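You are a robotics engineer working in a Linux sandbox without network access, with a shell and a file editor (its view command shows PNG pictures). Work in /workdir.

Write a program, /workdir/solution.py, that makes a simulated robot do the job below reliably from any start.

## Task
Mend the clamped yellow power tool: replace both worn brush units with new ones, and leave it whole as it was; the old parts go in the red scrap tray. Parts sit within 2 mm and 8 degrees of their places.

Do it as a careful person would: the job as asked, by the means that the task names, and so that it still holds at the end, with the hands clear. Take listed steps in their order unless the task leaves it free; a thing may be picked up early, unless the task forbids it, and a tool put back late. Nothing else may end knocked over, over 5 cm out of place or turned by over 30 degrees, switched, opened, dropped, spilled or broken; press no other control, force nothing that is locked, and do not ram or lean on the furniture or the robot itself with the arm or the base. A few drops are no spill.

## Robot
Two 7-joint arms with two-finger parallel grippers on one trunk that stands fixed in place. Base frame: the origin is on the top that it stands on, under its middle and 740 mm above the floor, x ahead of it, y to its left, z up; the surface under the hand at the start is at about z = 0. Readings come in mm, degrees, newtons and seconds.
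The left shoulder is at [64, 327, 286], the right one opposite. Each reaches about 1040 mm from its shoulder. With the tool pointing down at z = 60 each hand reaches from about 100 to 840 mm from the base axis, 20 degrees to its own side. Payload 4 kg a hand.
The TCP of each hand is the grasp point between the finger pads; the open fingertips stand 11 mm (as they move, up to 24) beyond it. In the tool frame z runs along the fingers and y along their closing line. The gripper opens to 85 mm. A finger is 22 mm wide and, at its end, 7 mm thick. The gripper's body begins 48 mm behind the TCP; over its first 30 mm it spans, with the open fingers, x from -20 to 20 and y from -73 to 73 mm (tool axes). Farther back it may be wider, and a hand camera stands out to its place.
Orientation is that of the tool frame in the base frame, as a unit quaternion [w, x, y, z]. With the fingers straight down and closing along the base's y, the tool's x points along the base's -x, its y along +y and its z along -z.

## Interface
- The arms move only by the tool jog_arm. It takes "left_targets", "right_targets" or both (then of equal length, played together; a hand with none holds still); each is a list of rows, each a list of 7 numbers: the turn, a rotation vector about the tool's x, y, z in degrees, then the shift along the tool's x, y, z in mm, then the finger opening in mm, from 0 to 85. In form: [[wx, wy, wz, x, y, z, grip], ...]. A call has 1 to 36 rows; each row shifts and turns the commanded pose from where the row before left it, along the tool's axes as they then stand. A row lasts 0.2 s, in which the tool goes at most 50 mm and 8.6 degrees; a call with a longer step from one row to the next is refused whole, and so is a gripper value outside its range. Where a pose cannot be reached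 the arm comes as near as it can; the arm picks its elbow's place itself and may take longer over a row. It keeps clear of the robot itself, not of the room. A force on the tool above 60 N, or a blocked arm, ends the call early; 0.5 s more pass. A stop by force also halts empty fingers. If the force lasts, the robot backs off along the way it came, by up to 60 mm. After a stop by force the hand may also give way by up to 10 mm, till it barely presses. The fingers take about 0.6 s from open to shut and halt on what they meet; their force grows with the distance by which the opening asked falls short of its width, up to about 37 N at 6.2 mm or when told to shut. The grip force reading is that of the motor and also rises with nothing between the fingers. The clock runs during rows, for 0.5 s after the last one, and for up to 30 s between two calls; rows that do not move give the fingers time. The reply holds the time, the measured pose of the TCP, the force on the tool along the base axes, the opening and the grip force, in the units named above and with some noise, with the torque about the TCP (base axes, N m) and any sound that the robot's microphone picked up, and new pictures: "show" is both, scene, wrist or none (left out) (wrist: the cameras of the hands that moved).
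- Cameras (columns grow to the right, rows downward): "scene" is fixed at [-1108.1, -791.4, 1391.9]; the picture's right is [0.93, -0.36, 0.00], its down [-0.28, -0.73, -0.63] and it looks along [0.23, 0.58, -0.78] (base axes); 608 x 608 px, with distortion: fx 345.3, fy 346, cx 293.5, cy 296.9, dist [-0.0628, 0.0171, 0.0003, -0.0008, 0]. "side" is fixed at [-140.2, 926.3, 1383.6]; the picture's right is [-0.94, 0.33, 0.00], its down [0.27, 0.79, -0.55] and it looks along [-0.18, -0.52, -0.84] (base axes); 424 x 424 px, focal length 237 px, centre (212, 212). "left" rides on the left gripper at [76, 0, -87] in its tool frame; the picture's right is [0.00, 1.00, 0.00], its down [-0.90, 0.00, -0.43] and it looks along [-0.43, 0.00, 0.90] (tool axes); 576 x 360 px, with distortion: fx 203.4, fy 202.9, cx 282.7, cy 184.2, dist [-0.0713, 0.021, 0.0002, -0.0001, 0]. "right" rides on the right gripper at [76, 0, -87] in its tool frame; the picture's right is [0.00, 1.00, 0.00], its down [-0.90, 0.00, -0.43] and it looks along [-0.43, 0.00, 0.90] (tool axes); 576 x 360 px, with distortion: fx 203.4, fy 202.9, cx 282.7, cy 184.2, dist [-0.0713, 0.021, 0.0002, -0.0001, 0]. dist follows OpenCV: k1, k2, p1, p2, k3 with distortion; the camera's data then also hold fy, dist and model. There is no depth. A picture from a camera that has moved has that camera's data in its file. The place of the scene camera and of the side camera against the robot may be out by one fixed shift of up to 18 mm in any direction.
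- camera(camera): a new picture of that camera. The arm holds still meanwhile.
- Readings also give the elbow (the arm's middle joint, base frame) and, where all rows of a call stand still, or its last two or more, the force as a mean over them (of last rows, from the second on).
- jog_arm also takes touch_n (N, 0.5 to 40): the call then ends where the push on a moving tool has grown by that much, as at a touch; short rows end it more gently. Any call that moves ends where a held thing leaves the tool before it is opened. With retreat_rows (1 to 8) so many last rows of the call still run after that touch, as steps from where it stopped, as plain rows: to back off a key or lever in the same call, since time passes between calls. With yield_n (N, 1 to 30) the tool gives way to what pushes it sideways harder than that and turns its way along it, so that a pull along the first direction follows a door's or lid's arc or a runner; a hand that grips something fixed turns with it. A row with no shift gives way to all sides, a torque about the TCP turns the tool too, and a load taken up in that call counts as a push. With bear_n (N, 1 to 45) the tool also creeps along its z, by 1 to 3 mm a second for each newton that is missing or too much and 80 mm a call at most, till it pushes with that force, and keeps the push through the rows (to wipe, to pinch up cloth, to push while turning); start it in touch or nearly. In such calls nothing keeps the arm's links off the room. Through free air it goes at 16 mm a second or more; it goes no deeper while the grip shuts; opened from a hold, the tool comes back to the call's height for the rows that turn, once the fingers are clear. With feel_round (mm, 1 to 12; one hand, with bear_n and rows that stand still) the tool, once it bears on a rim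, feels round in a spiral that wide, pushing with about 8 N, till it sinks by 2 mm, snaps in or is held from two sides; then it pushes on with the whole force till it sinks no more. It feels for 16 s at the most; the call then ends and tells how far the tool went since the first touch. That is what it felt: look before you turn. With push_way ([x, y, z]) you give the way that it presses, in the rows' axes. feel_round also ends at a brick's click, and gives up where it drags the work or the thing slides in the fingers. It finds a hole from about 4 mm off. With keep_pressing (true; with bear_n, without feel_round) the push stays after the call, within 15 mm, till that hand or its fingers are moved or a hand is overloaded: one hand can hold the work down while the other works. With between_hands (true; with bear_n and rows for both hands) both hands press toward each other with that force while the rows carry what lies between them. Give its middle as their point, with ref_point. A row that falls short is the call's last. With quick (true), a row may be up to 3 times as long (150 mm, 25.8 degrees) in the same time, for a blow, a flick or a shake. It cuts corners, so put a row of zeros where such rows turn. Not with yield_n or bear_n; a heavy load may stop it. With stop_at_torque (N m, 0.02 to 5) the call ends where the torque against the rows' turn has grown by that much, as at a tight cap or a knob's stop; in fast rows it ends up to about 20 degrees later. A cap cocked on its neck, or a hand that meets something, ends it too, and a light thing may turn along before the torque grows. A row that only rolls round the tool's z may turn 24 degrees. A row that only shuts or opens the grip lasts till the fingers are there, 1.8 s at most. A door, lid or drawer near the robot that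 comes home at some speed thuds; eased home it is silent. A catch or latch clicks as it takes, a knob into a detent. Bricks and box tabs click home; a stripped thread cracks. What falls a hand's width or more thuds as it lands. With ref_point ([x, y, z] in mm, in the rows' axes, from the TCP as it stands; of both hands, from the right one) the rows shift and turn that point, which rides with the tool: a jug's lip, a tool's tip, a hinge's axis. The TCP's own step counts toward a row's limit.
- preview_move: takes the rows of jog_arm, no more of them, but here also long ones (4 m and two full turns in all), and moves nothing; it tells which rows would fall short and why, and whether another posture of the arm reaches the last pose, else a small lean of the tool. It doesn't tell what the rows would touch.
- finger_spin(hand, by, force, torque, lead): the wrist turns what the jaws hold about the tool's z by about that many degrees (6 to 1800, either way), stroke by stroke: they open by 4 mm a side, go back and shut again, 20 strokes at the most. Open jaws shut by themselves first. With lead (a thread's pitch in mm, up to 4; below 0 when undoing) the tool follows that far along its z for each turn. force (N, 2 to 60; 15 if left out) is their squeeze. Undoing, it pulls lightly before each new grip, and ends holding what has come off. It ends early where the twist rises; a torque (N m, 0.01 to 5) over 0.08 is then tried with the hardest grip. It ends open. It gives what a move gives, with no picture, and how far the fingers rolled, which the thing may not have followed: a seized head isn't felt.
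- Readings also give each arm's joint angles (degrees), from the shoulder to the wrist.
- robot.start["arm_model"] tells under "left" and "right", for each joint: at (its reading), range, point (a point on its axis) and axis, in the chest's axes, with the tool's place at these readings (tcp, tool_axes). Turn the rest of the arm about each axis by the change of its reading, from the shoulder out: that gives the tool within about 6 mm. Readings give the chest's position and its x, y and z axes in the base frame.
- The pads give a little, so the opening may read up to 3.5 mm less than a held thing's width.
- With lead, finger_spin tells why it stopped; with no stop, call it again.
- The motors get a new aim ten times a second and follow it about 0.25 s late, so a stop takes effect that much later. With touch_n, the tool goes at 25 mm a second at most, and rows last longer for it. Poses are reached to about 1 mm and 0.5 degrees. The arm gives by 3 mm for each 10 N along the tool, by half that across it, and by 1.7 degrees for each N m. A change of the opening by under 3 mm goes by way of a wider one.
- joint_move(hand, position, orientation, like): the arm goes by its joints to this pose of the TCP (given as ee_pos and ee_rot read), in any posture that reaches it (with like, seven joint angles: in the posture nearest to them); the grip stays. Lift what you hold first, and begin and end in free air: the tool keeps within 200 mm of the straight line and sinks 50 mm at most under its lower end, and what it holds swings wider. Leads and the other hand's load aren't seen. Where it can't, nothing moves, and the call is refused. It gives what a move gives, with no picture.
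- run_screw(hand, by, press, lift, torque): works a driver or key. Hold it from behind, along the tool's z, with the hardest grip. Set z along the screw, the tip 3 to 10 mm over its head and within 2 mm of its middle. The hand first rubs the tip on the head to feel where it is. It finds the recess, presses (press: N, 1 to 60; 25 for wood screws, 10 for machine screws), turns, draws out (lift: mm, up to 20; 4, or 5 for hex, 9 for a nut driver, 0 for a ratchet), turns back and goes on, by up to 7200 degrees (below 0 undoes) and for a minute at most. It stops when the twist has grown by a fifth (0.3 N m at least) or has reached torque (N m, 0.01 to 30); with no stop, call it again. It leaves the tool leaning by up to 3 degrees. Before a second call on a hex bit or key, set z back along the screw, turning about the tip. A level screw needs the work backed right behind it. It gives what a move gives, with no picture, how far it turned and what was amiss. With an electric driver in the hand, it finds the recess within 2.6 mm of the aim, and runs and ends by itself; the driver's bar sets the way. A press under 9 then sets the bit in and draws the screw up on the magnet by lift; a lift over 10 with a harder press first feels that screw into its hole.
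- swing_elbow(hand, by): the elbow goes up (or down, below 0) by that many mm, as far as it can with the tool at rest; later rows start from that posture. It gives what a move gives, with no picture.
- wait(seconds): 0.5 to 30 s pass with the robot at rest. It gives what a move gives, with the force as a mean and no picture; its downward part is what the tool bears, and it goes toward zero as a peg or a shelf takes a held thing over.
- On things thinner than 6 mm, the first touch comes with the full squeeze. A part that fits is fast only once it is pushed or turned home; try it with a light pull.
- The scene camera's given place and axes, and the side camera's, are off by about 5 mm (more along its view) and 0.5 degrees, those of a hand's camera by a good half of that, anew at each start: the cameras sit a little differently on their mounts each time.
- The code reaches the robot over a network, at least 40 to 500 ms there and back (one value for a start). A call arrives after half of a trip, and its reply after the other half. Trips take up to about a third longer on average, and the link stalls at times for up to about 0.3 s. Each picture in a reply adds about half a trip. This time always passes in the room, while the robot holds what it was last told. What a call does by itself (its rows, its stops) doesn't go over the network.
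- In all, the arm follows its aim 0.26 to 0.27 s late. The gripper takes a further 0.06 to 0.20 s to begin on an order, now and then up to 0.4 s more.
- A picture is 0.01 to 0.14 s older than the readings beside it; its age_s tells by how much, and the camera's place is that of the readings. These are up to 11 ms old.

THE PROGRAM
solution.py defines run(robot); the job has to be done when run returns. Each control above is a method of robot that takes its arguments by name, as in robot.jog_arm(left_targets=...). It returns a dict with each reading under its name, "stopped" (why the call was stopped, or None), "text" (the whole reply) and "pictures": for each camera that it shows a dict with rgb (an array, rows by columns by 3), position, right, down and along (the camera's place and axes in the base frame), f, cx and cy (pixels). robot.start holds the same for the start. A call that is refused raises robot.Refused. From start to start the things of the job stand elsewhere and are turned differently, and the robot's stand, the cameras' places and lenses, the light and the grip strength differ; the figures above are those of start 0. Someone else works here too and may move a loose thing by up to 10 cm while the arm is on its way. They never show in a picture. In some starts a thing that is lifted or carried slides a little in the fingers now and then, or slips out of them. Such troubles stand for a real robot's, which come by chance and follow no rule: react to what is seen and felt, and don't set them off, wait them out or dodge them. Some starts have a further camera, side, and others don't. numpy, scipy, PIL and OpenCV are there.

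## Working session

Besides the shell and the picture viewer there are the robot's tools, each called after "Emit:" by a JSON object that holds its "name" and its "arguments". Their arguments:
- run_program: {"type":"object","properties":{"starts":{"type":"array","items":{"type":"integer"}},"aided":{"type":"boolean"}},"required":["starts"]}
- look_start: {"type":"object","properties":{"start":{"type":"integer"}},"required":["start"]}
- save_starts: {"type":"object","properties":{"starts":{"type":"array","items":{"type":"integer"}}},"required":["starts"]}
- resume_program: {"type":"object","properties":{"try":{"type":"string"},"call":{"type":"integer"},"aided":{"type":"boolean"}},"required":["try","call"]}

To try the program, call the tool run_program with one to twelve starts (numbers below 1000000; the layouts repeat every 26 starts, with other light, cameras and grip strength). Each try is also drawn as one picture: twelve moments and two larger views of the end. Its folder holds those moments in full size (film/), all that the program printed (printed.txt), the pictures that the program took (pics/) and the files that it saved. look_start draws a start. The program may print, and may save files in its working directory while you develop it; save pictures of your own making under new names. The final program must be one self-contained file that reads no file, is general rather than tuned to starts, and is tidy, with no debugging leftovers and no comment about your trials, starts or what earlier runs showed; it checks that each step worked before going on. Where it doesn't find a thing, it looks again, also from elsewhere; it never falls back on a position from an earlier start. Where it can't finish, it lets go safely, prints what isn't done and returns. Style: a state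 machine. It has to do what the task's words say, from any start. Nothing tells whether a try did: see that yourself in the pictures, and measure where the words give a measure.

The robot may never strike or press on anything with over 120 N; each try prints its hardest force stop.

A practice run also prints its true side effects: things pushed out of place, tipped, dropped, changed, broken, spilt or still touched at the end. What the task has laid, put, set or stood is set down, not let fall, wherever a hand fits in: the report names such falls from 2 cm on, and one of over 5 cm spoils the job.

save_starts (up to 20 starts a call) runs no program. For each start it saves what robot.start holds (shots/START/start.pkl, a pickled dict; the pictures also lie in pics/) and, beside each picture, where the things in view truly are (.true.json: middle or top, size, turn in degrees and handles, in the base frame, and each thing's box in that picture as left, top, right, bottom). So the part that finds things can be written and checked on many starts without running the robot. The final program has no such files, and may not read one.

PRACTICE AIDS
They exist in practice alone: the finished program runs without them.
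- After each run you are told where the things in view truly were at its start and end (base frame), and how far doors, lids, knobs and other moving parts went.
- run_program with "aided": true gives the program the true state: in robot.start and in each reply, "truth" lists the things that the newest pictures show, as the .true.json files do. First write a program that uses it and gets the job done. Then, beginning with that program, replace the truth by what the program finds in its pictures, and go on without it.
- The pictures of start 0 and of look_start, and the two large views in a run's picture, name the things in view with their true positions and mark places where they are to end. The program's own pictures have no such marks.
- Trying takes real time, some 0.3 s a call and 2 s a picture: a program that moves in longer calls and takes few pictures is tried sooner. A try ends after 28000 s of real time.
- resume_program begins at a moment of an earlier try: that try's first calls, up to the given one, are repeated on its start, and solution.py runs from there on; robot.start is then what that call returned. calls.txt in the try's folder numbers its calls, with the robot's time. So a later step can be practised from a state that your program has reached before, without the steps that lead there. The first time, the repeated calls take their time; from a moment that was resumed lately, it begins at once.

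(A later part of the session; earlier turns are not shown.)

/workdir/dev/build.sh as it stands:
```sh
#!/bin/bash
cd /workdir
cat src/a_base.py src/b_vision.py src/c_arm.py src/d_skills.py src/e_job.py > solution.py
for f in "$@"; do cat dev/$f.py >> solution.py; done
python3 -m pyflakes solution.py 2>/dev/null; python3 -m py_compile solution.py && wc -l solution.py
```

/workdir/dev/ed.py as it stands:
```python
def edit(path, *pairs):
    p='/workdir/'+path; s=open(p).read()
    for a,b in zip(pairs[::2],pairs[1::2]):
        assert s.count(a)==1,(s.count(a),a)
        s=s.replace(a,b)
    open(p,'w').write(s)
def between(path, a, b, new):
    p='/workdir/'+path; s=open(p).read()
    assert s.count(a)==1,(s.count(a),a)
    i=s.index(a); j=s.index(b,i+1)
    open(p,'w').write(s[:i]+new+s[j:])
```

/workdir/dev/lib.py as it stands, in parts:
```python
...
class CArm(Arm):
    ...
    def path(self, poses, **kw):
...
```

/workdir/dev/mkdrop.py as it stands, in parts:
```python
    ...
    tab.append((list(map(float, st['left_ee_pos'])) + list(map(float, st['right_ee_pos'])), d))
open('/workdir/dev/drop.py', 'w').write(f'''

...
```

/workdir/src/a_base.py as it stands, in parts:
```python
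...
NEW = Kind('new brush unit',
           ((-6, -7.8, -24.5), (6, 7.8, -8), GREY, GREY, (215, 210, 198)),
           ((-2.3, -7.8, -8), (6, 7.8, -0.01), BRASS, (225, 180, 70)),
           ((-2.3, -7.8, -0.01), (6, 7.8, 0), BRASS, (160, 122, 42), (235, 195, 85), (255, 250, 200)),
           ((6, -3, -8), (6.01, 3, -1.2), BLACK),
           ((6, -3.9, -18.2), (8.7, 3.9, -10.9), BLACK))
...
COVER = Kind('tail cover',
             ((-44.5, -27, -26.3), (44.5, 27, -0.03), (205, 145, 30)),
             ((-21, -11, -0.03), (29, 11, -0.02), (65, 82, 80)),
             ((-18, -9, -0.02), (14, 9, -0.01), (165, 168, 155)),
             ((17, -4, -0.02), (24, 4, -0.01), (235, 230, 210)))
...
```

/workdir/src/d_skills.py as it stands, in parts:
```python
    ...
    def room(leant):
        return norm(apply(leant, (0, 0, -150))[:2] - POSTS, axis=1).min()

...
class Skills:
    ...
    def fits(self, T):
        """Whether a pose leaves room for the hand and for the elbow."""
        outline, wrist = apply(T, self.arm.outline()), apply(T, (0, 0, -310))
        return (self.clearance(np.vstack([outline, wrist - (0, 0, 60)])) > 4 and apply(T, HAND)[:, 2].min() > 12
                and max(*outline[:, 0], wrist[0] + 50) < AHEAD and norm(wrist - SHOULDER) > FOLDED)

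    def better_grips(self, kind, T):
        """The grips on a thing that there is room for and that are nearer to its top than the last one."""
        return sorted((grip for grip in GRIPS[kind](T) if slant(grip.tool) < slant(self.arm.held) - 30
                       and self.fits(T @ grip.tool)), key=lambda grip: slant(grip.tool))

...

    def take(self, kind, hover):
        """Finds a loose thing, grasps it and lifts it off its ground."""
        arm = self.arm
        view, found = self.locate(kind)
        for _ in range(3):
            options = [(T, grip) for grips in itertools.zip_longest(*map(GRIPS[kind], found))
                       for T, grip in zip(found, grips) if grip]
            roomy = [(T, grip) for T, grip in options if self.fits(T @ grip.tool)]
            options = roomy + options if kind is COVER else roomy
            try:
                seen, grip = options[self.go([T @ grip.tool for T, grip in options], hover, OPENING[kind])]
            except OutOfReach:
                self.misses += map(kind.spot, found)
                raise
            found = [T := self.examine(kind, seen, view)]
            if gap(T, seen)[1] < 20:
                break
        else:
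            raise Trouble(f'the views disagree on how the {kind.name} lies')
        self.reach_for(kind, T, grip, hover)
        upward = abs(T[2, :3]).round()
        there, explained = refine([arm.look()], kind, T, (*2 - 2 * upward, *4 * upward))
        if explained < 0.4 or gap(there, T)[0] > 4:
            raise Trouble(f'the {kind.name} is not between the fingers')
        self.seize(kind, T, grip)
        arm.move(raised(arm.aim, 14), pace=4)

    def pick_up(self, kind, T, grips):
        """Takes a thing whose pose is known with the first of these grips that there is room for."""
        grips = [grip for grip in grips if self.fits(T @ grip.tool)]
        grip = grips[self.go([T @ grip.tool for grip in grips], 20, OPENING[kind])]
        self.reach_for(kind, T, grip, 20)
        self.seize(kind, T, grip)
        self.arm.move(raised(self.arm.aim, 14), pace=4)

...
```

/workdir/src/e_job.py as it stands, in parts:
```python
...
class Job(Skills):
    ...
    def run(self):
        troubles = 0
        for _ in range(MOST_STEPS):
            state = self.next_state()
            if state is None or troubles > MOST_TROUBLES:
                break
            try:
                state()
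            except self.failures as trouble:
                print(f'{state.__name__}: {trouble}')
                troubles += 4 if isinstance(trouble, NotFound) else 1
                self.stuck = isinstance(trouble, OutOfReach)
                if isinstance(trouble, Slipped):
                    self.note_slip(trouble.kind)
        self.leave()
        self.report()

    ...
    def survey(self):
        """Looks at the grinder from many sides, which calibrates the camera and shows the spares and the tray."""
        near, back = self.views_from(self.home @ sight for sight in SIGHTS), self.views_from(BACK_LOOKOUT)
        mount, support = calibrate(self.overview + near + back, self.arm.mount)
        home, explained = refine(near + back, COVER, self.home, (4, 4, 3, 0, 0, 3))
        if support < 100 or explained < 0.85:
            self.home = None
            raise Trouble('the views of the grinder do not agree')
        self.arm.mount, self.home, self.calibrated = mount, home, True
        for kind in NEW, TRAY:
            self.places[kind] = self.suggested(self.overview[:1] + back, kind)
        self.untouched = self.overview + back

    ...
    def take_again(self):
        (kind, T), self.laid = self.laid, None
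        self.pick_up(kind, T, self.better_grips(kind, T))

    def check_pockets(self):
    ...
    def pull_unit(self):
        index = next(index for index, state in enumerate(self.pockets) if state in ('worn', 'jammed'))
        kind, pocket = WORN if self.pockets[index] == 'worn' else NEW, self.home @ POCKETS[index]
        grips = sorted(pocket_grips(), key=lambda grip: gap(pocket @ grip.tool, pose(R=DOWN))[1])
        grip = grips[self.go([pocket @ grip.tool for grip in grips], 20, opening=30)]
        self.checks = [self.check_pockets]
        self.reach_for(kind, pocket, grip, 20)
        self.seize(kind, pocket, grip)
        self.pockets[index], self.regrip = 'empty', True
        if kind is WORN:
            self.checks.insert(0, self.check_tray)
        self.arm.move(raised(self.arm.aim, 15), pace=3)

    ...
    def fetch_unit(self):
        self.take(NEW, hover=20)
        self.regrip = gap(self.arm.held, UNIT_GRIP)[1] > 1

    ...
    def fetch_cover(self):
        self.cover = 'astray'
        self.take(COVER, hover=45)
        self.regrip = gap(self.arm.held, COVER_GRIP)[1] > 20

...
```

```bash
cd /workdir; cat > /tmp/e1.py <<'E'
import sys; sys.path.insert(0,'/workdir/dev')
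from ed import *
edit('src/e_job.py',
'''        (kind, T), self.laid = self.laid, None
        self.pick_up(kind, T, self.better_grips(kind, T))
''', '''        self.pick_up(*self.laid, self.better_grips(*self.laid))
        self.laid = None
''',
'''                self.stuck = isinstance(trouble, OutOfReach)
''', '''                self.stuck = isinstance(trouble, OutOfReach)
                if not self.stuck:
                    self.laid = None
''')
E
python3 /tmp/e1.py; python3 dev/mkdrop.py "{22:[('set_aside','y<-50')], 9:[('close_cover','y>-70')]}"; dev/build.sh trace drop
```

```text
1295 solution.py
```

Emit:
{"name": "run_program", "arguments": {"starts": [22,9], "aided": true}}

```text
start 22: the program ran to its end; ended at 1662 s after 966 calls; force stops 0; side effects: none; picture: runs/031_start22/film.png
truly, at the start (base frame, mm): tail cover middle [151.0, 5.0, 68.0], turned -90.0 degrees; scrap tray top [31.0, -210.0, 4.0], turned -93.0 degrees; grinder leaflet middle [426.0, 178.0, 133.0], turned -97.0 degrees; loose mains plug middle [427.0, -160.0, 12.0], turned -90.0 degrees; black mains lead middle [377.0, -194.0, 8.0]
truly, at the end (base frame, mm): new brush unit middle [169.0, 17.0, 59.0], turned -90.0 degrees; new brush unit middle [134.0, 17.0, 59.0], turned 90.0 degrees; tail cover middle [294.0, -325.0, 12.0], turned -89.0 degrees; worn brush unit middle [51.0, -217.0, 17.0], turned -92.0 degrees; worn brush unit middle [20.0, -217.0, 17.0], turned 84.0 degrees; scrap tray top [31.0, -210.0, 4.0], turned -93.0 degrees; grinder leaflet middle [426.0, 179.0, 133.0], turned -97.0 degrees; black mains lead middle [377.0, -194.0, 8.0]; loose mains plug middle [427.0, -160.0, 12.0], turned -90.0 degrees; spares tray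 middle [-1.0, 176.0, 4.0], turned -88.0 degrees; red scrap tray middle [31.0, -210.0, 11.0], turned -93.0 degrees
set_aside: the tail cover has left the fingers
Not done: the cover is not shut

start 9: the program ran to its end; ended at 1931 s after 947 calls; force stops 0; side effects: none; picture: runs/031_start9/film.png
truly, at the start (base frame, mm): tail cover middle [151.0, 5.0, 68.0], turned -90.0 degrees; scrap tray top [31.0, -210.0, 4.0], turned -93.0 degrees; grinder leaflet middle [452.0, 107.0, 133.0], turned -97.0 degrees; motor leaflet middle [435.0, 830.0, 133.0], turned -90.0 degrees; loose mains plug middle [427.0, -160.0, 12.0], turned -90.0 degrees; black mains lead middle [377.0, -194.0, 8.0]; stator middle [208.0, 645.0, 33.0], turned -90.0 degrees
truly, at the end (base frame, mm): new brush unit middle [133.0, 17.0, 59.0], turned 90.0 degrees; new brush unit middle [168.0, 17.0, 59.0], turned -90.0 degrees; tail cover middle [294.0, -324.0, 12.0], turned -90.0 degrees; worn brush unit middle [52.0, -215.0, 17.0], turned -93.0 degrees; worn brush unit middle [22.0, -214.0, 17.0], turned 89.0 degrees; scrap tray top [31.0, -210.0, 4.0], turned -93.0 degrees; grinder leaflet middle [452.0, 107.0, 133.0], turned -97.0 degrees; motor leaflet middle [435.0, 830.0, 133.0], turned -90.0 degrees; stator middle [208.0, 645.0, 33.0], turned -90.0 degrees; black mains lead middle [377.0, -194.0, 8.0]; loose mains plug middle [427.0, -160.0, 12.0], turned -90.0 degrees; spares tray middle [9.0, 158.0, 4.0], turned -105.0 degrees; red scrap tray middle [31.0, -210.0, 11.0], turned -93.0 degrees
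set_aside: the tail cover has left the fingers
close_cover: the tail cover has left the fingers
Not done: the cover is not shut
```

```bash
cd /workdir; grep "^==" runs/031_start22/log.txt | awk '{print $2}' | uniq -c | head -60 | tr '\n' ';'; echo; n=$(grep -n "== fetch_cover" runs/031_start22/log.txt | sed -n 2p | cut -d: -f1); sed -n "$((n)),+50p" runs/031_start22/log.txt | cut -c1-230 | grep -v "^   #.* n[23]  "
```

```text
      1 find_grinder;      1 survey;      1 open_cover;      1 set_aside;      1 fetch_cover;      1 set_aside;      1 take_again;      1 set_aside;      1 take_again;      1 set_aside;      1 take_again;      1 set_aside;      1 check_pockets;      1 pull_unit;      1 scrap_unit;      1 check_tray;      1 check_pockets;      1 pull_unit;      1 scrap_unit;      1 check_tray;      1 check_pockets;      1 fetch_unit;      1 seat_unit;      1 press_unit;      1 check_pockets;      1 fetch_unit;      1 seat_unit;      1 press_unit;      1 check_pockets;      1 fetch_cover;      1 set_aside;      1 fetch_cover;      1 set_aside;      1 fetch_cover;      1 set_aside;      1 fetch_cover;      1 set_aside;      1 fetch_cover;      1 set_aside;      1 fetch_cover;      1 set_aside;      1 fetch_cover;      1 set_aside;      1 fetch_cover;      1 set_aside;      1 fetch_cover;      1 set_aside;      1 fetch_cover;      1 set_aside;      1 fetch_cover;      1 set_aside;      1 fetch_cover;      1 set_aside;      1 fetch_cover;      1 set_aside;      1 fetch_cover;      1 set_aside;      1 fetch_cover;      1 set_aside;      1 fetch_cover;
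== fetch_cover cover=parked ['new', 'new'] scrapped=2 real 720 tail[[294,-324]] scra[[31,-212]]
   #265 t504 n16  [ 328.9 -323.3  149.6] yaw -179.9 z[-0. -0. -1.] f [-0.1, -0.2, 0.0] open 0.0 32.1  
   #266 t507 n13 {'touch_n': 8} [ 329.3 -323.6   93.9] yaw -179.9 z[-0. -0. -1.] f [0.3, 0.4, -0.7] open 0.0 31.6  
   look 32 | tail [294.0, -324.0, 12.0] y-90.0 t0 | red  [31.0, -210.0, 11.0] y-93.0 t0
      match tail cover 0.88 [ 294.  -324.    26.3] yaw 90.0 z[0. 0. 1.]
   #269 t509 n4  [ 329.7 -323.7  109.7] yaw -179.9 z[-0. -0. -1.] f [-0.3, 0.0, -0.4] open 0.0 32.7  
   #271 t515 n17  [ 294.  -313.7  109. ] yaw -89.9 z[ 0.   -0.71 -0.71] f [-0.4, -0.2, 0.3] open 72.5 0.0  
   #272 t518 n10 {'touch_n': 8} [ 293.4 -314.7   68. ] yaw -89.4 z[-0.01 -0.71 -0.71] f [-0.4, 0.1, 0.0] open 72.5 0.0  
   look 33 | tail [294.0, -324.0, 12.0] y-90.0 t0 | red  [31.0, -210.0, 11.0] y-93.0 t0
      match tail cover 0.92 [ 294.  -324.    26.3] yaw 90.0 z[0. 0. 1.]
      fit 2v [ 293.4 -323.1   27.4] yaw 90.0 z[0. 0. 1.] q 0.95 moved [0.9 0.6 1.1]
   #275 t523 n13 {'touch_n': 4} [ 292.8 -313.3   24.5] yaw -90.0 z[ 0.   -0.71 -0.71] f [0.2, -0.7, -0.4] open 72.5 0.0  
   look 34 | tail [294.0, -324.0, 12.0] y-90.0 t0 | red  [31.0, -210.0, 11.0] y-93.0 t0
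      fit 1v [ 293.7 -323.1   27.4] yaw 90.2 z[0. 0. 1.] q 0.91 moved [-0.1 -0.3  0. ]
   #279 t528 n5  [ 293.3 -314.3   38.3] yaw -89.9 z[ 0.   -0.71 -0.71] f [0.2, -0.4, -0.1] open 58.1 40.2  
== set_aside cover=astray ['new', 'new'] scrapped=2 real 759 scra[[31,-212]]
   #282 t530 n1  [ 294.3 -314.3   46.2] yaw -89.9 z[ 0.   -0.71 -0.71] f [-0.5, 0.5, -0.8] open 58.1 40.2  
   #283 t533 n16 {'touch_n': 3} [ 294.7 -314.3   24.7] yaw -90.0 z[ 0.   -0.71 -0.71] f [0.1, 0.1, 1.0] open 58.1 39.4 stopped in row 9 (right hand): the force 
   #285 t536 n6  [ 294.8 -293.1   46.3] yaw -90.0 z[ 0.   -0.71 -0.71] f [0.3, 0.1, -0.1] open 74.7 0.1  
== fetch_cover cover=parked ['new', 'new'] scrapped=2 real 770 tail[[294,-324]] scra[[31,-212]]
   #287 t539 n7  [ 294.  -293.3  110.2] yaw -90.0 z[ 0.   -0.71 -0.71] f [-0.9, -0.6, -0.1] open 74.7 0.0  
   #288 t543 n17  [ 328.4 -323.6  110. ] yaw -179.9 z[-0. -0. -1.] f [0.3, -0.3, 0.2] open 74.7 0.1  
   #289 t545 n5 {'touch_n': 8} [ 328.6 -323.4   95.1] yaw -179.8 z[-0. -0. -1.] f [0.7, 0.0, 0.1] open 74.7 0.1  
   look 35 | tail [295.0, -325.0, 12.0] y-90.0 t0 | red  [31.0, -210.0, 11.0] y-93.0 t0
      match tail cover 0.91 [ 294.  -324.    26.3] yaw 90.0 z[0. 0. 1.]
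   #292 t547 n4  [ 328.6 -323.2  110.2] yaw -179.8 z[ 0. -0. -1.] f [-0.6, 0.2, 0.2] open 74.7 0.0  
   #294 t552 n17  [ 294.1 -314.3  109.9] yaw -89.9 z[-0.   -0.7  -0.71] f [0.1, 0.1, 0.9] open 72.2 0.1  
   #295 t555 n10 {'touch_n': 8} [ 293.5 -314.2   68. ] yaw -89.9 z[-0.   -0.7  -0.71] f [0.6, 0.6, -0.4] open 72.2 0.1  
   look 36 | tail [295.0, -325.0, 12.0] y-90.0 t0 | red  [31.0, -210.0, 11.0] y-93.0 t0
      match tail cover 0.92 [ 294.  -324.    26.3] yaw 90.0 z[0. 0. 1.]
      fit 2v [ 294.3 -324.3   27. ] yaw 90.2 z[0. 0. 1.] q 0.95 moved [-0.3 -0.3  0.7]
   #297 t557 n1  [ 293.5 -314.1   68.1] yaw -89.3 z[ 0.   -0.71 -0.71] f [-0.2, 0.9, -0.1] open 72.2 0.1  
   #298 t560 n13 {'touch_n': 4} [ 293.6 -314.5   24.2] yaw -89.3 z[ 0.   -0.71 -0.71] f [0.4, -0.5, -0.3] open 72.2 0.0  
   look 37 | tail [295.0, -325.0, 12.0] y-90.0 t0 | red  [31.0, -210.0, 11.0] y-93.0 t0
      fit 1v [ 294.6 -324.5   27. ] yaw 90.3 z[0. 0. 1.] q 0.91 moved [-0.2 -0.3  0. ]
   #302 t565 n5  [ 294.3 -314.5   38. ] yaw -89.9 z[ 0.01 -0.71 -0.7 ] f [-1.1, 0.1, -0.2] open 57.9 39.7  
== set_aside cover=astray ['new', 'new'] scrapped=2 real 807 scra[[31,-212]]
   #305 t569 n16 {'touch_n': 3} [ 294.3 -314.2   24.7] yaw -89.5 z[ 0.   -0.7  -0.71] f [-0.6, 1.0, 1.4] open 57.9 39.7 stopped in row 10 (right hand): the forc 
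   #307 t573 n6  [ 294.3 -293.3   45.8] yaw -89.5 z[ 0.   -0.7  -0.71] f [0.2, 0.2, -0.7] open 73.8 0.0  
== fetch_cover cover=parked ['new', 'new'] scrapped=2 real 817 tail[[294,-324]] scra[[31,-212]]
```

```bash
cd /workdir; grep "^==" runs/031_start9/log.txt | awk '{print $2}' | uniq -c | head -60 | tr '\n' ';'; echo; n=$(grep -n "== open_cover" runs/031_start9/log.txt | sed -n 1p | cut -d: -f1); sed -n "$((n)),+50p" runs/031_start9/log.txt | cut -c1-200 | grep -v "^   #.* n[23]  "
```

```text
      1 find_grinder;      1 survey;      1 open_cover;      1 set_aside;      1 fetch_cover;      1 set_aside;      1 check_pockets;      1 pull_unit;      1 scrap_unit;      1 check_tray;      1 check_pockets;      1 pull_unit;      1 scrap_unit;      1 check_tray;      1 check_pockets;      1 fetch_unit;      1 seat_unit;      1 press_unit;      1 check_pockets;      1 fetch_unit;      1 seat_unit;      1 press_unit;      1 check_pockets;      1 fetch_cover;      1 close_cover;      1 fetch_cover;      1 set_aside;      1 take_again;      1 set_aside;      1 take_again;      1 set_aside;      1 take_again;      1 set_aside;      1 fetch_cover;      1 set_aside;      1 fetch_cover;      1 set_aside;      1 fetch_cover;      1 set_aside;      1 fetch_cover;      1 set_aside;      1 fetch_cover;      1 set_aside;      1 fetch_cover;      1 set_aside;      1 fetch_cover;      1 set_aside;      1 fetch_cover;      1 set_aside;      1 fetch_cover;      1 set_aside;      1 fetch_cover;      1 set_aside;      1 fetch_cover;      1 set_aside;      1 fetch_cover;      1 set_aside;      1 fetch_cover;      1 set_aside;      1 fetch_cover;
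== open_cover cover=shut ['worn', 'worn'] scrapped=0 real 103 new [[15,178],[3,136]] scra[[32,-214]]
   #36 t80 n16  [151.5   6.1 215.7] yaw 89.6 z[-0.  0. -1.] f [0.3, 0.1, 0.2] open 85.0 0.0  
   #37 t86 n23 {'touch_n': 8} [150.7   5.4 108.8] yaw 90.1 z[-0.  0. -1.] f [1.0, 0.0, -0.6] open 85.0 0.1  
   #38 t89 n9 {'touch_n': 4} [150.    5.2  77.7] yaw 90.1 z[-0.  0. -1.] f [-0.2, -0.2, 0.2] open 85.0 0.1  
   look 9 | new  [1.0, 137.0, 17.0] y-109.0 t0 | tail [151.0, 5.0, 68.0] y-90.0 t0 | red  [31.0, -210.0, 11.0] y-93.0 t0
      fit 1v [151.    6.1  82.5] yaw 89.7 z[ 0.02 -0.01  1.  ] q 0.91 moved [ 0.5 -0.2 -0.1]
   #42 t95 n6  [150.4   5.5  91.9] yaw 90.2 z[-0.  0. -1.] f [0.7, 0.0, 0.0] open 58.1 34.5  heard: pop
   #43 t97 n5  [150.1   5.6 111.7] yaw 90.2 z[-0.  0. -1.] f [0.8, 0.5, 0.0] open 58.1 34.4  
== set_aside cover=astray ['worn', 'worn'] scrapped=0 real 148 new [[15,178],[3,136]] scra[[32,-214]]
   #45 t99 n4  [151.    5.9 127.6] yaw 90.2 z[-0.  0. -1.] f [-0.1, 0.0, -0.9] open 58.1 34.5  
   #46 t104 n16  [ 316.2 -324.3  129.7] yaw 0.1 z[-0.   -0.02 -1.  ] f [-0.1, -0.3, -0.2] open 58.1 35.4  
   #47 t107 n19 {'touch_n': 8} [ 315.  -325.2   70.7] yaw 0.2 z[-0.   -0.02 -1.  ] f [0.2, 0.4, -0.2] open 42.7 0.0 stopped in row 14 (right hand): the held 
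== fetch_cover cover=astray ['worn', 'worn'] scrapped=0 real 167 tail[[316,-325]] new [[15,178],[3,136]] scra[[32,-214]]
   #49 t110 n6  [ 315.5 -325.6  109.4] yaw 0.2 z[-0.   -0.02 -1.  ] f [0.2, -1.0, 0.9] open 42.7 0.0  
   #50 t116 n27  [ 350.6 -324.8  109.9] yaw -179.7 z[ 0. -0. -1.] f [-0.3, -0.1, 0.0] open 42.7 0.1  
   #51 t118 n5 {'touch_n': 8} [ 350.8 -324.5   95.2] yaw -179.8 z[ 0. -0. -1.] f [0.1, -0.1, -0.2] open 42.7 0.0  
   look 10 | tail [360.0, -279.0, 16.0] y-153.0 t7 | red  [31.0, -210.0, 11.0] y-93.0 t0
      match tail cover 0.64 [ 366.8 -274.6   26.3] yaw 15.0 z[0. 0. 1.]
   #54 t122 n4  [ 351.3 -325.5  110. ] yaw -179.8 z[ 0. -0. -1.] f [0.4, -0.8, 0.2] open 42.7 0.1  
   #56 t130 n25  [ 367.  -274.7  109.8] yaw 14.7 z[-0.  0. -1.] f [1.0, -0.5, 0.4] open 72.2 0.1  
   #57 t133 n10 {'touch_n': 8} [ 367.  -274.2   67. ] yaw 14.7 z[-0.01  0.   -1.  ] f [0.6, 0.9, -0.2] open 72.2 0.0  
   look 11 | tail [360.0, -279.0, 16.0] y-153.0 t7 | red  [31.0, -210.0, 11.0] y-93.0 t0
      match tail cover 0.77 [ 359.2 -280.6   26.3] yaw 30.0 z[0. 0. 1.]
      fit 2v [ 362.1 -280.4   29.2] yaw 26.5 z[0. 0. 1.] q 0.88 moved [ 2.7 -1.3  2.9]
   #59 t135 n4  [ 361.8 -279.4   70.5] yaw 26.5 z[ 0. -0. -1.] f [-1.3, 0.2, 0.1] open 72.2 0.0  
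   #60 t139 n13 {'touch_n': 4} [ 362.  -279.5   25.7] yaw 26.3 z[ 0. -0. -1.] f [-0.3, 0.0, -0.1] open 72.2 0.1  
   look 12 | tail [360.0, -279.0, 16.0] y-153.0 t7 | red  [31.0, -210.0, 11.0] y-93.0 t0
      fit 1v [ 362.2 -280.4   29.2] yaw 26.6 z[0. 0. 1.] q 0.85 moved [ 0.1 -0.   0. ]
   #64 t145 n5  [ 361.7 -280.5   38.8] yaw 26.3 z[ 0. -0. -1.] f [-0.3, 0.5, -0.3] open 58.6 34.9  
== set_aside cover=astray ['worn', 'worn'] scrapped=0 real 216 new [[15,178],[3,136]] scra[[32,-214]]
   #67 t150 n8  [ 318.3 -324.2   45.3] yaw -0.1 z[ 0.  0. -1.] f [-0.5, -0.4, -0.8] open 58.6 34.7  
   #68 t153 n16 {'touch_n': 3} [ 318.4 -323.7   25.8] yaw -0.1 z[ 0.  0. -1.] f [-0.1, -0.5, -1.0] open 58.4 35.1 stopped in row 9 (right hand): the force 
   #70 t157 n6  [ 318.8 -324.1   55.9] yaw -0.1 z[ 0.  0. -1.] f [0.0, -1.0, 0.4] open 75.4 0.1  
== check_pockets cover=parked ['worn', 'worn'] scrapped=0 real 233 tail[[318,-324]] new [[15,178],[3,136]] scra[[32,-214]]
   #72 t160 n7  [ 318.8 -323.8  150. ] yaw -0.1 z[ 0.  0. -1.] f [0.5, 0.0, 0.0] open 75.4 0.0  
   #73 t164 n16  [150.  -30.4 151.3] yaw 90.1 z[-0.  0. -1.] f [0.2, -0.3, -0.4] open 75.4 0.0  
   look 13 | tail [317.0, -324.0, 12.0] y-180.0 t0 | worn [168.0, 17.0, 59.0] y-90.0 t0 | worn [134.0, 17.0, 59.0] y90.0 t0 | red  [31.0, -210.0, 11.0] y-93.0 t0
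      content worn
      content worn
== pull_unit cover=parked ['worn', 'worn'] scrapped=0 real 243 tail[[318,-324]] new [[15,178],[3,136]] scra[[32,-214]]
   #77 t171 n16  [170.6  15.6 149.4] yaw -179.9 z[-0. -0. -1.] f [-0.2, 0.1, -0.2] open 29.5 0.1  
   #78 t174 n10 {'touch_n': 8} [171.2  16.2 106.2] yaw -179.9 z[-0. -0. -1.] f [-0.2, 0.1, 1.1] open 29.5 0.0  
   #79 t177 n6 {'touch_n': 4} [170.4  16.8  86.2] yaw -179.9 z[-0. -0. -1.] f [0.1, -0.1, -0.5] open 29.5 0.0  
```

```bash
cd /workdir; cat > /tmp/e1.py <<'E'
import sys; sys.path.insert(0,'/workdir/dev')
from ed import *
edit('src/d_skills.py',
'''    def take(self, kind, hover):
        """Finds a loose thing, grasps it and lifts it off its ground."""
''', '''    def take(self, kind, hover, in_the_open):
        """Finds a loose thing, grasps it and lifts it off its ground; in the open every grip has room."""
''',
"if self.fits(T @ grip.tool)]\n            options = roomy", "if in_the_open or self.fits(T @ grip.tool)]\n            options = roomy")
edit('src/e_job.py',
"self.take(NEW, hover=20)", "self.take(NEW, hover=20, in_the_open=self.regrip)",
"self.take(COVER, hover=45)", "self.take(COVER, hover=45, in_the_open=self.regrip)",
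"self.pockets[index], self.regrip = 'empty', True", "self.pockets[index], self.regrip = 'empty', kind is NEW")
E
python3 /tmp/e1.py; grep -n "regrip" src/*.py
```

```text
src/e_job.py:29:        self.regrip = False                 # what is held has to be set down and taken anew
src/e_job.py:59:            return self.close_cover if mended and not self.regrip else self.set_aside
src/e_job.py:61:            return self.set_aside if self.regrip else self.seat_unit
src/e_job.py:140:            self.regrip = True
src/e_job.py:189:        self.pockets[index], self.regrip = 'empty', kind is NEW
src/e_job.py:225:        self.take(NEW, hover=20, in_the_open=self.regrip)
src/e_job.py:226:        self.regrip = gap(self.arm.held, UNIT_GRIP)[1] > 1
src/e_job.py:241:            self.regrip = True
src/e_job.py:261:        self.take(COVER, hover=45, in_the_open=self.regrip)
src/e_job.py:262:        self.regrip = gap(self.arm.held, COVER_GRIP)[1] > 20
src/e_job.py:274:            self.regrip = True
```

```bash
cd /workdir; cat > /tmp/e1.py <<'E'
import sys; sys.path.insert(0,'/workdir/dev')
from ed import *
edit('src/e_job.py',
"self.arm.mount, self.home, self.calibrated = mount, home, True", "self.arm.mount, self.home, self.shut, self.calibrated = mount, home, home, True")
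E
python3 /tmp/e1.py; python3 dev/mkdrop.py "{22:[('set_aside','y<-50')], 9:[('close_cover','y>-70')], 14:[('seat_unit','y<60')], 6:[('close_cover','y>-200')]}"; dev/build.sh trace drop
```

```text
1295 solution.py
```

Emit:
{"name": "run_program", "arguments": {"starts": [22,9,14,6], "aided": true}}

```text
start 22: the program ran to its end; ended at 675 s after 351 calls; force stops 0; side effects: none; picture: runs/032_start22/film.png
truly, at the start (base frame, mm): tail cover middle [151.0, 5.0, 68.0], turned -90.0 degrees; scrap tray top [31.0, -210.0, 4.0], turned -93.0 degrees; grinder leaflet middle [426.0, 178.0, 133.0], turned -97.0 degrees; loose mains plug middle [427.0, -160.0, 12.0], turned -90.0 degrees; black mains lead middle [377.0, -194.0, 8.0]
truly, at the end (base frame, mm): tail cover middle [151.0, 5.0, 68.0], turned -90.0 degrees; worn brush unit middle [59.0, -216.0, 17.0], turned -80.0 degrees; worn brush unit middle [34.0, -214.0, 11.0], turned 77.0 degrees; scrap tray top [31.0, -210.0, 4.0], turned -93.0 degrees; grinder leaflet middle [428.0, 179.0, 133.0], turned -96.0 degrees; black mains lead middle [377.0, -194.0, 8.0]; loose mains plug middle [427.0, -160.0, 12.0], turned -90.0 degrees; spares tray middle [-1.0, 176.0, 4.0], turned -88.0 degrees; red scrap tray middle [31.0, -210.0, 11.0], turned -93.0 degrees
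set_aside: the tail cover has left the fingers
fetch_cover: the fingers met something on their way to the tail cover
fetch_cover: the fingers met something on their way to the tail cover
Done: both brush units are new, the worn ones are in the scrap tray and the cover is shut.

start 9: the program ran to its end; ended at 712 s after 342 calls; force stops 0; side effects: none; picture: runs/032_start9/film.png
truly, at the start (base frame, mm): tail cover middle [151.0, 5.0, 68.0], turned -90.0 degrees; scrap tray top [31.0, -210.0, 4.0], turned -93.0 degrees; grinder leaflet middle [452.0, 107.0, 133.0], turned -97.0 degrees; motor leaflet middle [435.0, 830.0, 133.0], turned -90.0 degrees; loose mains plug middle [427.0, -160.0, 12.0], turned -90.0 degrees; black mains lead middle [377.0, -194.0, 8.0]; stator middle [208.0, 645.0, 33.0], turned -90.0 degrees
truly, at the end (base frame, mm): new brush unit middle [133.0, 17.0, 59.0], turned 90.0 degrees; new brush unit middle [169.0, 17.0, 59.0], turned -90.0 degrees; tail cover middle [200.0, -69.0, 20.0], turned -105.0 degrees; worn brush unit middle [52.0, -213.0, 17.0], turned -93.0 degrees; worn brush unit middle [22.0, -215.0, 17.0], turned 90.0 degrees; scrap tray top [31.0, -210.0, 4.0], turned -93.0 degrees; grinder leaflet middle [452.0, 107.0, 133.0], turned -97.0 degrees; motor leaflet middle [435.0, 830.0, 133.0], turned -90.0 degrees; stator middle [208.0, 645.0, 33.0], turned -90.0 degrees; black mains lead middle [377.0, -194.0, 8.0]; loose mains plug middle [427.0, -160.0, 12.0], turned -90.0 degrees; spares tray middle [9.0, 158.0, 4.0], turned -105.0 degrees; red scrap tray middle [31.0, -210.0, 11.0], turned -93.0 degrees
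set_aside: the tail cover has left the fingers
close_cover: the tail cover has left the fingers
fetch_cover: the tail cover is not where it was seen
fetch_cover: the fingers met something on their way to the tail cover
fetch_cover: the fingers met something on their way to the tail cover
fetch_cover: no tail cover is to be seen
fetch_cover: no tail cover is to be seen
Not done: the cover is not shut

start 14: the program ran to its end; ended at 852 s after 385 calls; force stops 0; side effects: none; picture: runs/032_start14/film.png
truly, at the start (base frame, mm): tail cover middle [151.0, 5.0, 68.0], turned -90.0 degrees; scrap tray top [31.0, -210.0, 4.0], turned -93.0 degrees; grinder leaflet middle [468.0, 214.0, 133.0], turned -95.0 degrees; loose mains plug middle [427.0, -160.0, 12.0], turned -90.0 degrees; black mains lead middle [377.0, -194.0, 8.0]
truly, at the end (base frame, mm): tail cover middle [151.0, 5.0, 68.0], turned -90.0 degrees; worn brush unit middle [53.0, -214.0, 17.0], turned -93.0 degrees; worn brush unit middle [22.0, -216.0, 17.0], turned 88.0 degrees; scrap tray top [31.0, -210.0, 4.0], turned -93.0 degrees; grinder leaflet middle [468.0, 214.0, 133.0], turned -95.0 degrees; black mains lead middle [377.0, -194.0, 8.0]; loose mains plug middle [427.0, -160.0, 12.0], turned -90.0 degrees; spares tray middle [12.0, 197.0, 4.0], turned -115.0 degrees; red scrap tray middle [31.0, -210.0, 11.0], turned -93.0 degrees
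seat_unit: the new brush unit has left the fingers
fetch_unit: the new brush unit is not where it was seen
fetch_unit: the fingers did not get hold of the new brush unit
Done: both brush units are new, the worn ones are in the scrap tray and the cover is shut.

start 6: the program ran to its end; ended at 611 s after 381 calls; force stops 0; side effects: none; picture: runs/032_start6/film.png
truly, at the start (base frame, mm): tail cover middle [151.0, 5.0, 68.0], turned -90.0 degrees; scrap tray top [31.0, -210.0, 4.0], turned -93.0 degrees; grinder leaflet middle [367.0, 96.0, 133.0], turned -90.0 degrees; loose mains plug middle [427.0, -160.0, 12.0], turned -90.0 degrees; black mains lead middle [377.0, -194.0, 8.0]
truly, at the end (base frame, mm): tail cover middle [151.0, 5.0, 68.0], turned -90.0 degrees; worn brush unit middle [47.0, -216.0, 17.0], turned -91.0 degrees; worn brush unit middle [18.0, -213.0, 17.0], turned 91.0 degrees; scrap tray top [31.0, -210.0, 4.0], turned -93.0 degrees; grinder leaflet middle [367.0, 96.0, 133.0], turned -90.0 degrees; spares tray middle [21.0, 137.0, 4.0], turned -66.0 degrees; black mains lead middle [377.0, -195.0, 8.0]; loose mains plug middle [427.0, -160.0, 12.0], turned -90.0 degrees; red scrap tray middle [31.0, -210.0, 11.0], turned -93.0 degrees
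close_cover: the tail cover has left the fingers
close_cover: the tail cover has left the fingers
Done: both brush units are new, the worn ones are in the scrap tray and the cover is shut.
```

```bash
cd /workdir; ls; wc -l src/*.py; cat dev/build.sh; ls runs | tail -20
```

```text
__pycache__
dev
pics
runs
shots
solution.py
src
start0
tmp
  173 src/a_base.py
  277 src/b_vision.py
  151 src/c_arm.py
  300 src/d_skills.py
  315 src/e_job.py
 1216 total
#!/bin/bash
cd /workdir
cat src/a_base.py src/b_vision.py src/c_arm.py src/d_skills.py src/e_job.py > solution.py
for f in "$@"; do cat dev/$f.py >> solution.py; done
python3 -m pyflakes solution.py 2>/dev/null; python3 -m py_compile solution.py && wc -l solution.py
027_start10
027_start14
027_start2
027_start22
027_start5
027_start8
028_start2
028_start22
028_start8
029_start2
029_start22
029_start25
030_start2
030_start22
031_start22
031_start9
032_start14
032_start22
032_start6
032_start9
```

```bash
cd /workdir; tail -60 runs/032_start9/log.txt | cut -c1-260; echo; cat runs/032_start9/printed.txt | tail -30
```

```text
   look 49 | new  [133.0, 17.0, 59.0] y90.0 t0 | new  [169.0, 17.0, 59.0] y-90.0 t0 | tail [200.0, -69.0, 20.0] y-105.0 t17 | worn [52.0, -213.0, 17.0] y-93.0 t0 | red  [31.0, -210.0, 11.0] y-93.0 t0
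   #298 t624 n7  [ 249.2 -369.6  330.9] yaw 179.9 z[-0. -0. -1.] f [-0.2, 0.3, 0.1] open 85.5 0.1  
   look 50 | new  [133.0, 17.0, 59.0] y90.0 t0 | new  [169.0, 17.0, 59.0] y-90.0 t0 | tail [200.0, -69.0, 20.0] y-105.0 t17 | worn [52.0, -213.0, 17.0] y-93.0 t0
      scan tail cover 0.61 [205. -64.]
      scan tail cover 0.64 [200. -64.]
      suggested tail cover
      previews refused 1 right hand would fall short: row 17 (row 17: the arm would meet the other arm; short by 14.0 mm and 0.0 degrees; no clear posture reaches the last pose from her
   #302 t633 n20  [251.  180.1 330.3] yaw 179.9 z[-0. -0. -1.] f [0.0, 0.4, 0.1] open 85.5 0.0  
   look 51 | new  [133.0, 17.0, 59.0] y90.0 t0 | new  [169.0, 17.0, 59.0] y-90.0 t0 | tail [200.0, -69.0, 20.0] y-105.0 t17 | worn [52.0, -213.0, 17.0] y-93.0 t0
      scan tail cover 0.60 [201. -77.] | 0.50 [146.  68.]
      suggested tail cover
== fetch_cover cover=astray ['new', 'new'] scrapped=2 real 835 scra[[32,-208]]
   #305 t638 n9  [229.6  20.7 330.4] yaw 179.9 z[-0. -0. -1.] f [-0.1, -0.3, -0.3] open 85.5 0.1  
   look 52 | new  [133.0, 17.0, 59.0] y90.0 t0 | new  [169.0, 17.0, 59.0] y-90.0 t0 | tail [200.0, -69.0, 20.0] y-105.0 t17 | worn [52.0, -213.0, 17.0] y-93.0 t0 | worn [22.0, -215.0, 17.0] y90.0 t0 | red  [31.0, -210.0, 11.0] y-93.0 t0
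   #308 t642 n7  [229.4 -59.2 329.7] yaw 179.9 z[-0. -0. -1.] f [-0.3, 0.4, -0.1] open 85.5 0.0  
   look 53 | new  [133.0, 17.0, 59.0] y90.0 t0 | new  [169.0, 17.0, 59.0] y-90.0 t0 | tail [200.0, -69.0, 20.0] y-105.0 t17 | worn [52.0, -213.0, 17.0] y-93.0 t0 | worn [22.0, -215.0, 17.0] y90.0 t0 | red  [31.0, -210.0, 11.0] y-93.0 t0
      scan tail cover 0.65 [201. -69.]
      changes tail cover [  49. -218.] [176. -37.]
      scan tail cover 0.63 [201. -70.]
      changes tail cover [148.  19.] [201. -71.]
      suggested tail cover [201. -67.]
   #311 t646 n4  [235.4 -66.7 329.6] yaw 179.9 z[-0. -0. -1.] f [0.7, -0.9, 0.2] open 85.5 0.0  
   #312 t655 n36 {'touch_n': 8} [235.1 -67.8 154.2] yaw 179.9 z[-0. -0. -1.] f [0.4, -0.7, 0.2] open 85.5 0.1  
   #313 t658 n13 {'touch_n': 8} [236.1 -67.4  96.2] yaw 179.9 z[-0. -0. -1.] f [0.8, 0.5, -0.8] open 85.5 0.1  
   look 54 | new  [133.0, 17.0, 59.0] y90.0 t0 | new  [169.0, 17.0, 59.0] y-90.0 t0 | tail [200.0, -69.0, 20.0] y-105.0 t17 | red  [31.0, -210.0, 11.0] y-93.0 t0
      match tail cover 0.64 [200.8 -67.3  26.3] yaw 75.0 z[0. 0. 1.]
      match tail cover 0.64 [200.8 -67.3  26.3] yaw 75.0 z[0. 0. 1.]
   #316 t662 n8  [236.3 -67.4 216.1] yaw 179.9 z[-0. -0. -1.] f [0.1, 0.7, 0.2] open 85.5 0.1  
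   #317 t669 n27  [115.5  -9.9 215.4] yaw 1.8 z[-0.26  0.18 -0.95] f [-0.7, -0.2, -0.5] open 85.5 0.1  
   look 55 | new  [133.0, 17.0, 59.0] y90.0 t0 | new  [169.0, 17.0, 59.0] y-90.0 t0 | tail [200.0, -69.0, 20.0] y-105.0 t17 | worn [52.0, -213.0, 17.0] y-93.0 t0 | worn [22.0, -215.0, 17.0] y90.0 t0 | red  [31.0, -210.0, 11.0] y-93.0 t0
   #320 t672 n7  [114.3  75.8 215.4] yaw -0.1 z[-0.26 -0.   -0.97] f [-1.1, 1.1, -0.3] open 85.5 0.0  
   look 56 | new  [133.0, 17.0, 59.0] y90.0 t0 | new  [169.0, 17.0, 59.0] y-90.0 t0 | tail [200.0, -69.0, 20.0] y-105.0 t17 | worn [52.0, -213.0, 17.0] y-93.0 t0 | worn [22.0, -215.0, 17.0] y90.0 t0 | red  [31.0, -210.0, 11.0] y-93.0 t0
      scan tail cover 
      changes tail cover [  31. -221.] [131.  16.] [188. -74.]
      scan tail cover 
      changes tail cover [  30. -226.] [153. -44.]
      suggested tail cover
      previews refused 2 right hand would fall short: row 17, 18, 19 (row 17: joint 6, 7 at its end (1 is at the shoulder); short by 5.0 mm and 3.0 degrees; another posture of the arm r
   #325 t678 n8  [115.6  76.2 330.6] yaw -0.1 z[-0.26  0.   -0.97] f [0.7, -0.5, 0.5] open 85.5 0.1  
   #326 t685 n27  [420.   21.5 329. ] yaw 179.9 z[-0. -0. -1.] f [0.1, -0.3, 0.9] open 85.5 0.0  
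   look 57 | tail [200.0, -69.0, 20.0] y-105.0 t17
   #329 t688 n7  [421.1 -59.2 329.8] yaw -180.0 z[ 0. -0. -1.] f [0.6, -0.3, -0.3] open 85.5 0.1  
   look 58 | tail [200.0, -69.0, 20.0] y-105.0 t17
      scan tail cover 
      scan tail cover 
      suggested tail cover
   #332 t695 n13  [ 250.8 -290.9  330.9] yaw -180.0 z[ 0. -0. -1.] f [-0.1, -0.8, 0.7] open 85.5 0.0  
   look 59 | new  [133.0, 17.0, 59.0] y90.0 t0 | new  [169.0, 17.0, 59.0] y-90.0 t0 | tail [200.0, -69.0, 20.0] y-105.0 t17 | worn [52.0, -213.0, 17.0] y-93.0 t0 | red  [31.0, -210.0, 11.0] y-93.0 t0
   #335 t698 n7  [ 251.2 -370.5  329.6] yaw 180.0 z[ 0.  0. -1.] f [0.7, 0.4, -0.4] open 85.5 0.0  
   look 60 | new  [133.0, 17.0, 59.0] y90.0 t0 | new  [169.0, 17.0, 59.0] y-90.0 t0 | tail [200.0, -69.0, 20.0] y-105.0 t17 | worn [52.0, -213.0, 17.0] y-93.0 t0
      scan tail cover 0.62 [203. -64.]
      scan tail cover 0.64 [203. -61.]
      suggested tail cover
      previews refused 1 right hand would fall short: row 17 (row 17: the arm would meet the other arm; short by 24.0 mm and 0.0 degrees; no clear posture reaches the last pose from her
   #339 t707 n20  [249.  180.9 329.5] yaw 180.0 z[-0.  0. -1.] f [-0.3, 0.1, -0.5] open 85.5 0.1  
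   look 61 | new  [133.0, 17.0, 59.0] y90.0 t0 | new  [169.0, 17.0, 59.0] y-90.0 t0 | tail [200.0, -69.0, 20.0] y-105.0 t17 | worn [52.0, -213.0, 17.0] y-93.0 t0
      scan tail cover 0.61 [199. -75.] | 0.51 [148.  63.]
      suggested tail cover
== fetch_cover cover=astray ['new', 'new'] scrapped=2 real 911 scra[[32,-208]]
   #342 t711 n9  [230.7  20.  330.5] yaw -179.9 z[-0.  0. -1.] f [1.2, 0.1, -0.3] open 85.5 0.1  

set_aside: the tail cover has left the fingers
close_cover: the tail cover has left the fingers
fetch_cover: the tail cover is not where it was seen
fetch_cover: the fingers met something on their way to the tail cover
fetch_cover: the fingers met something on their way to the tail cover
fetch_cover: no tail cover is to be seen
fetch_cover: no tail cover is to be seen
Not done: the cover is not shut
```

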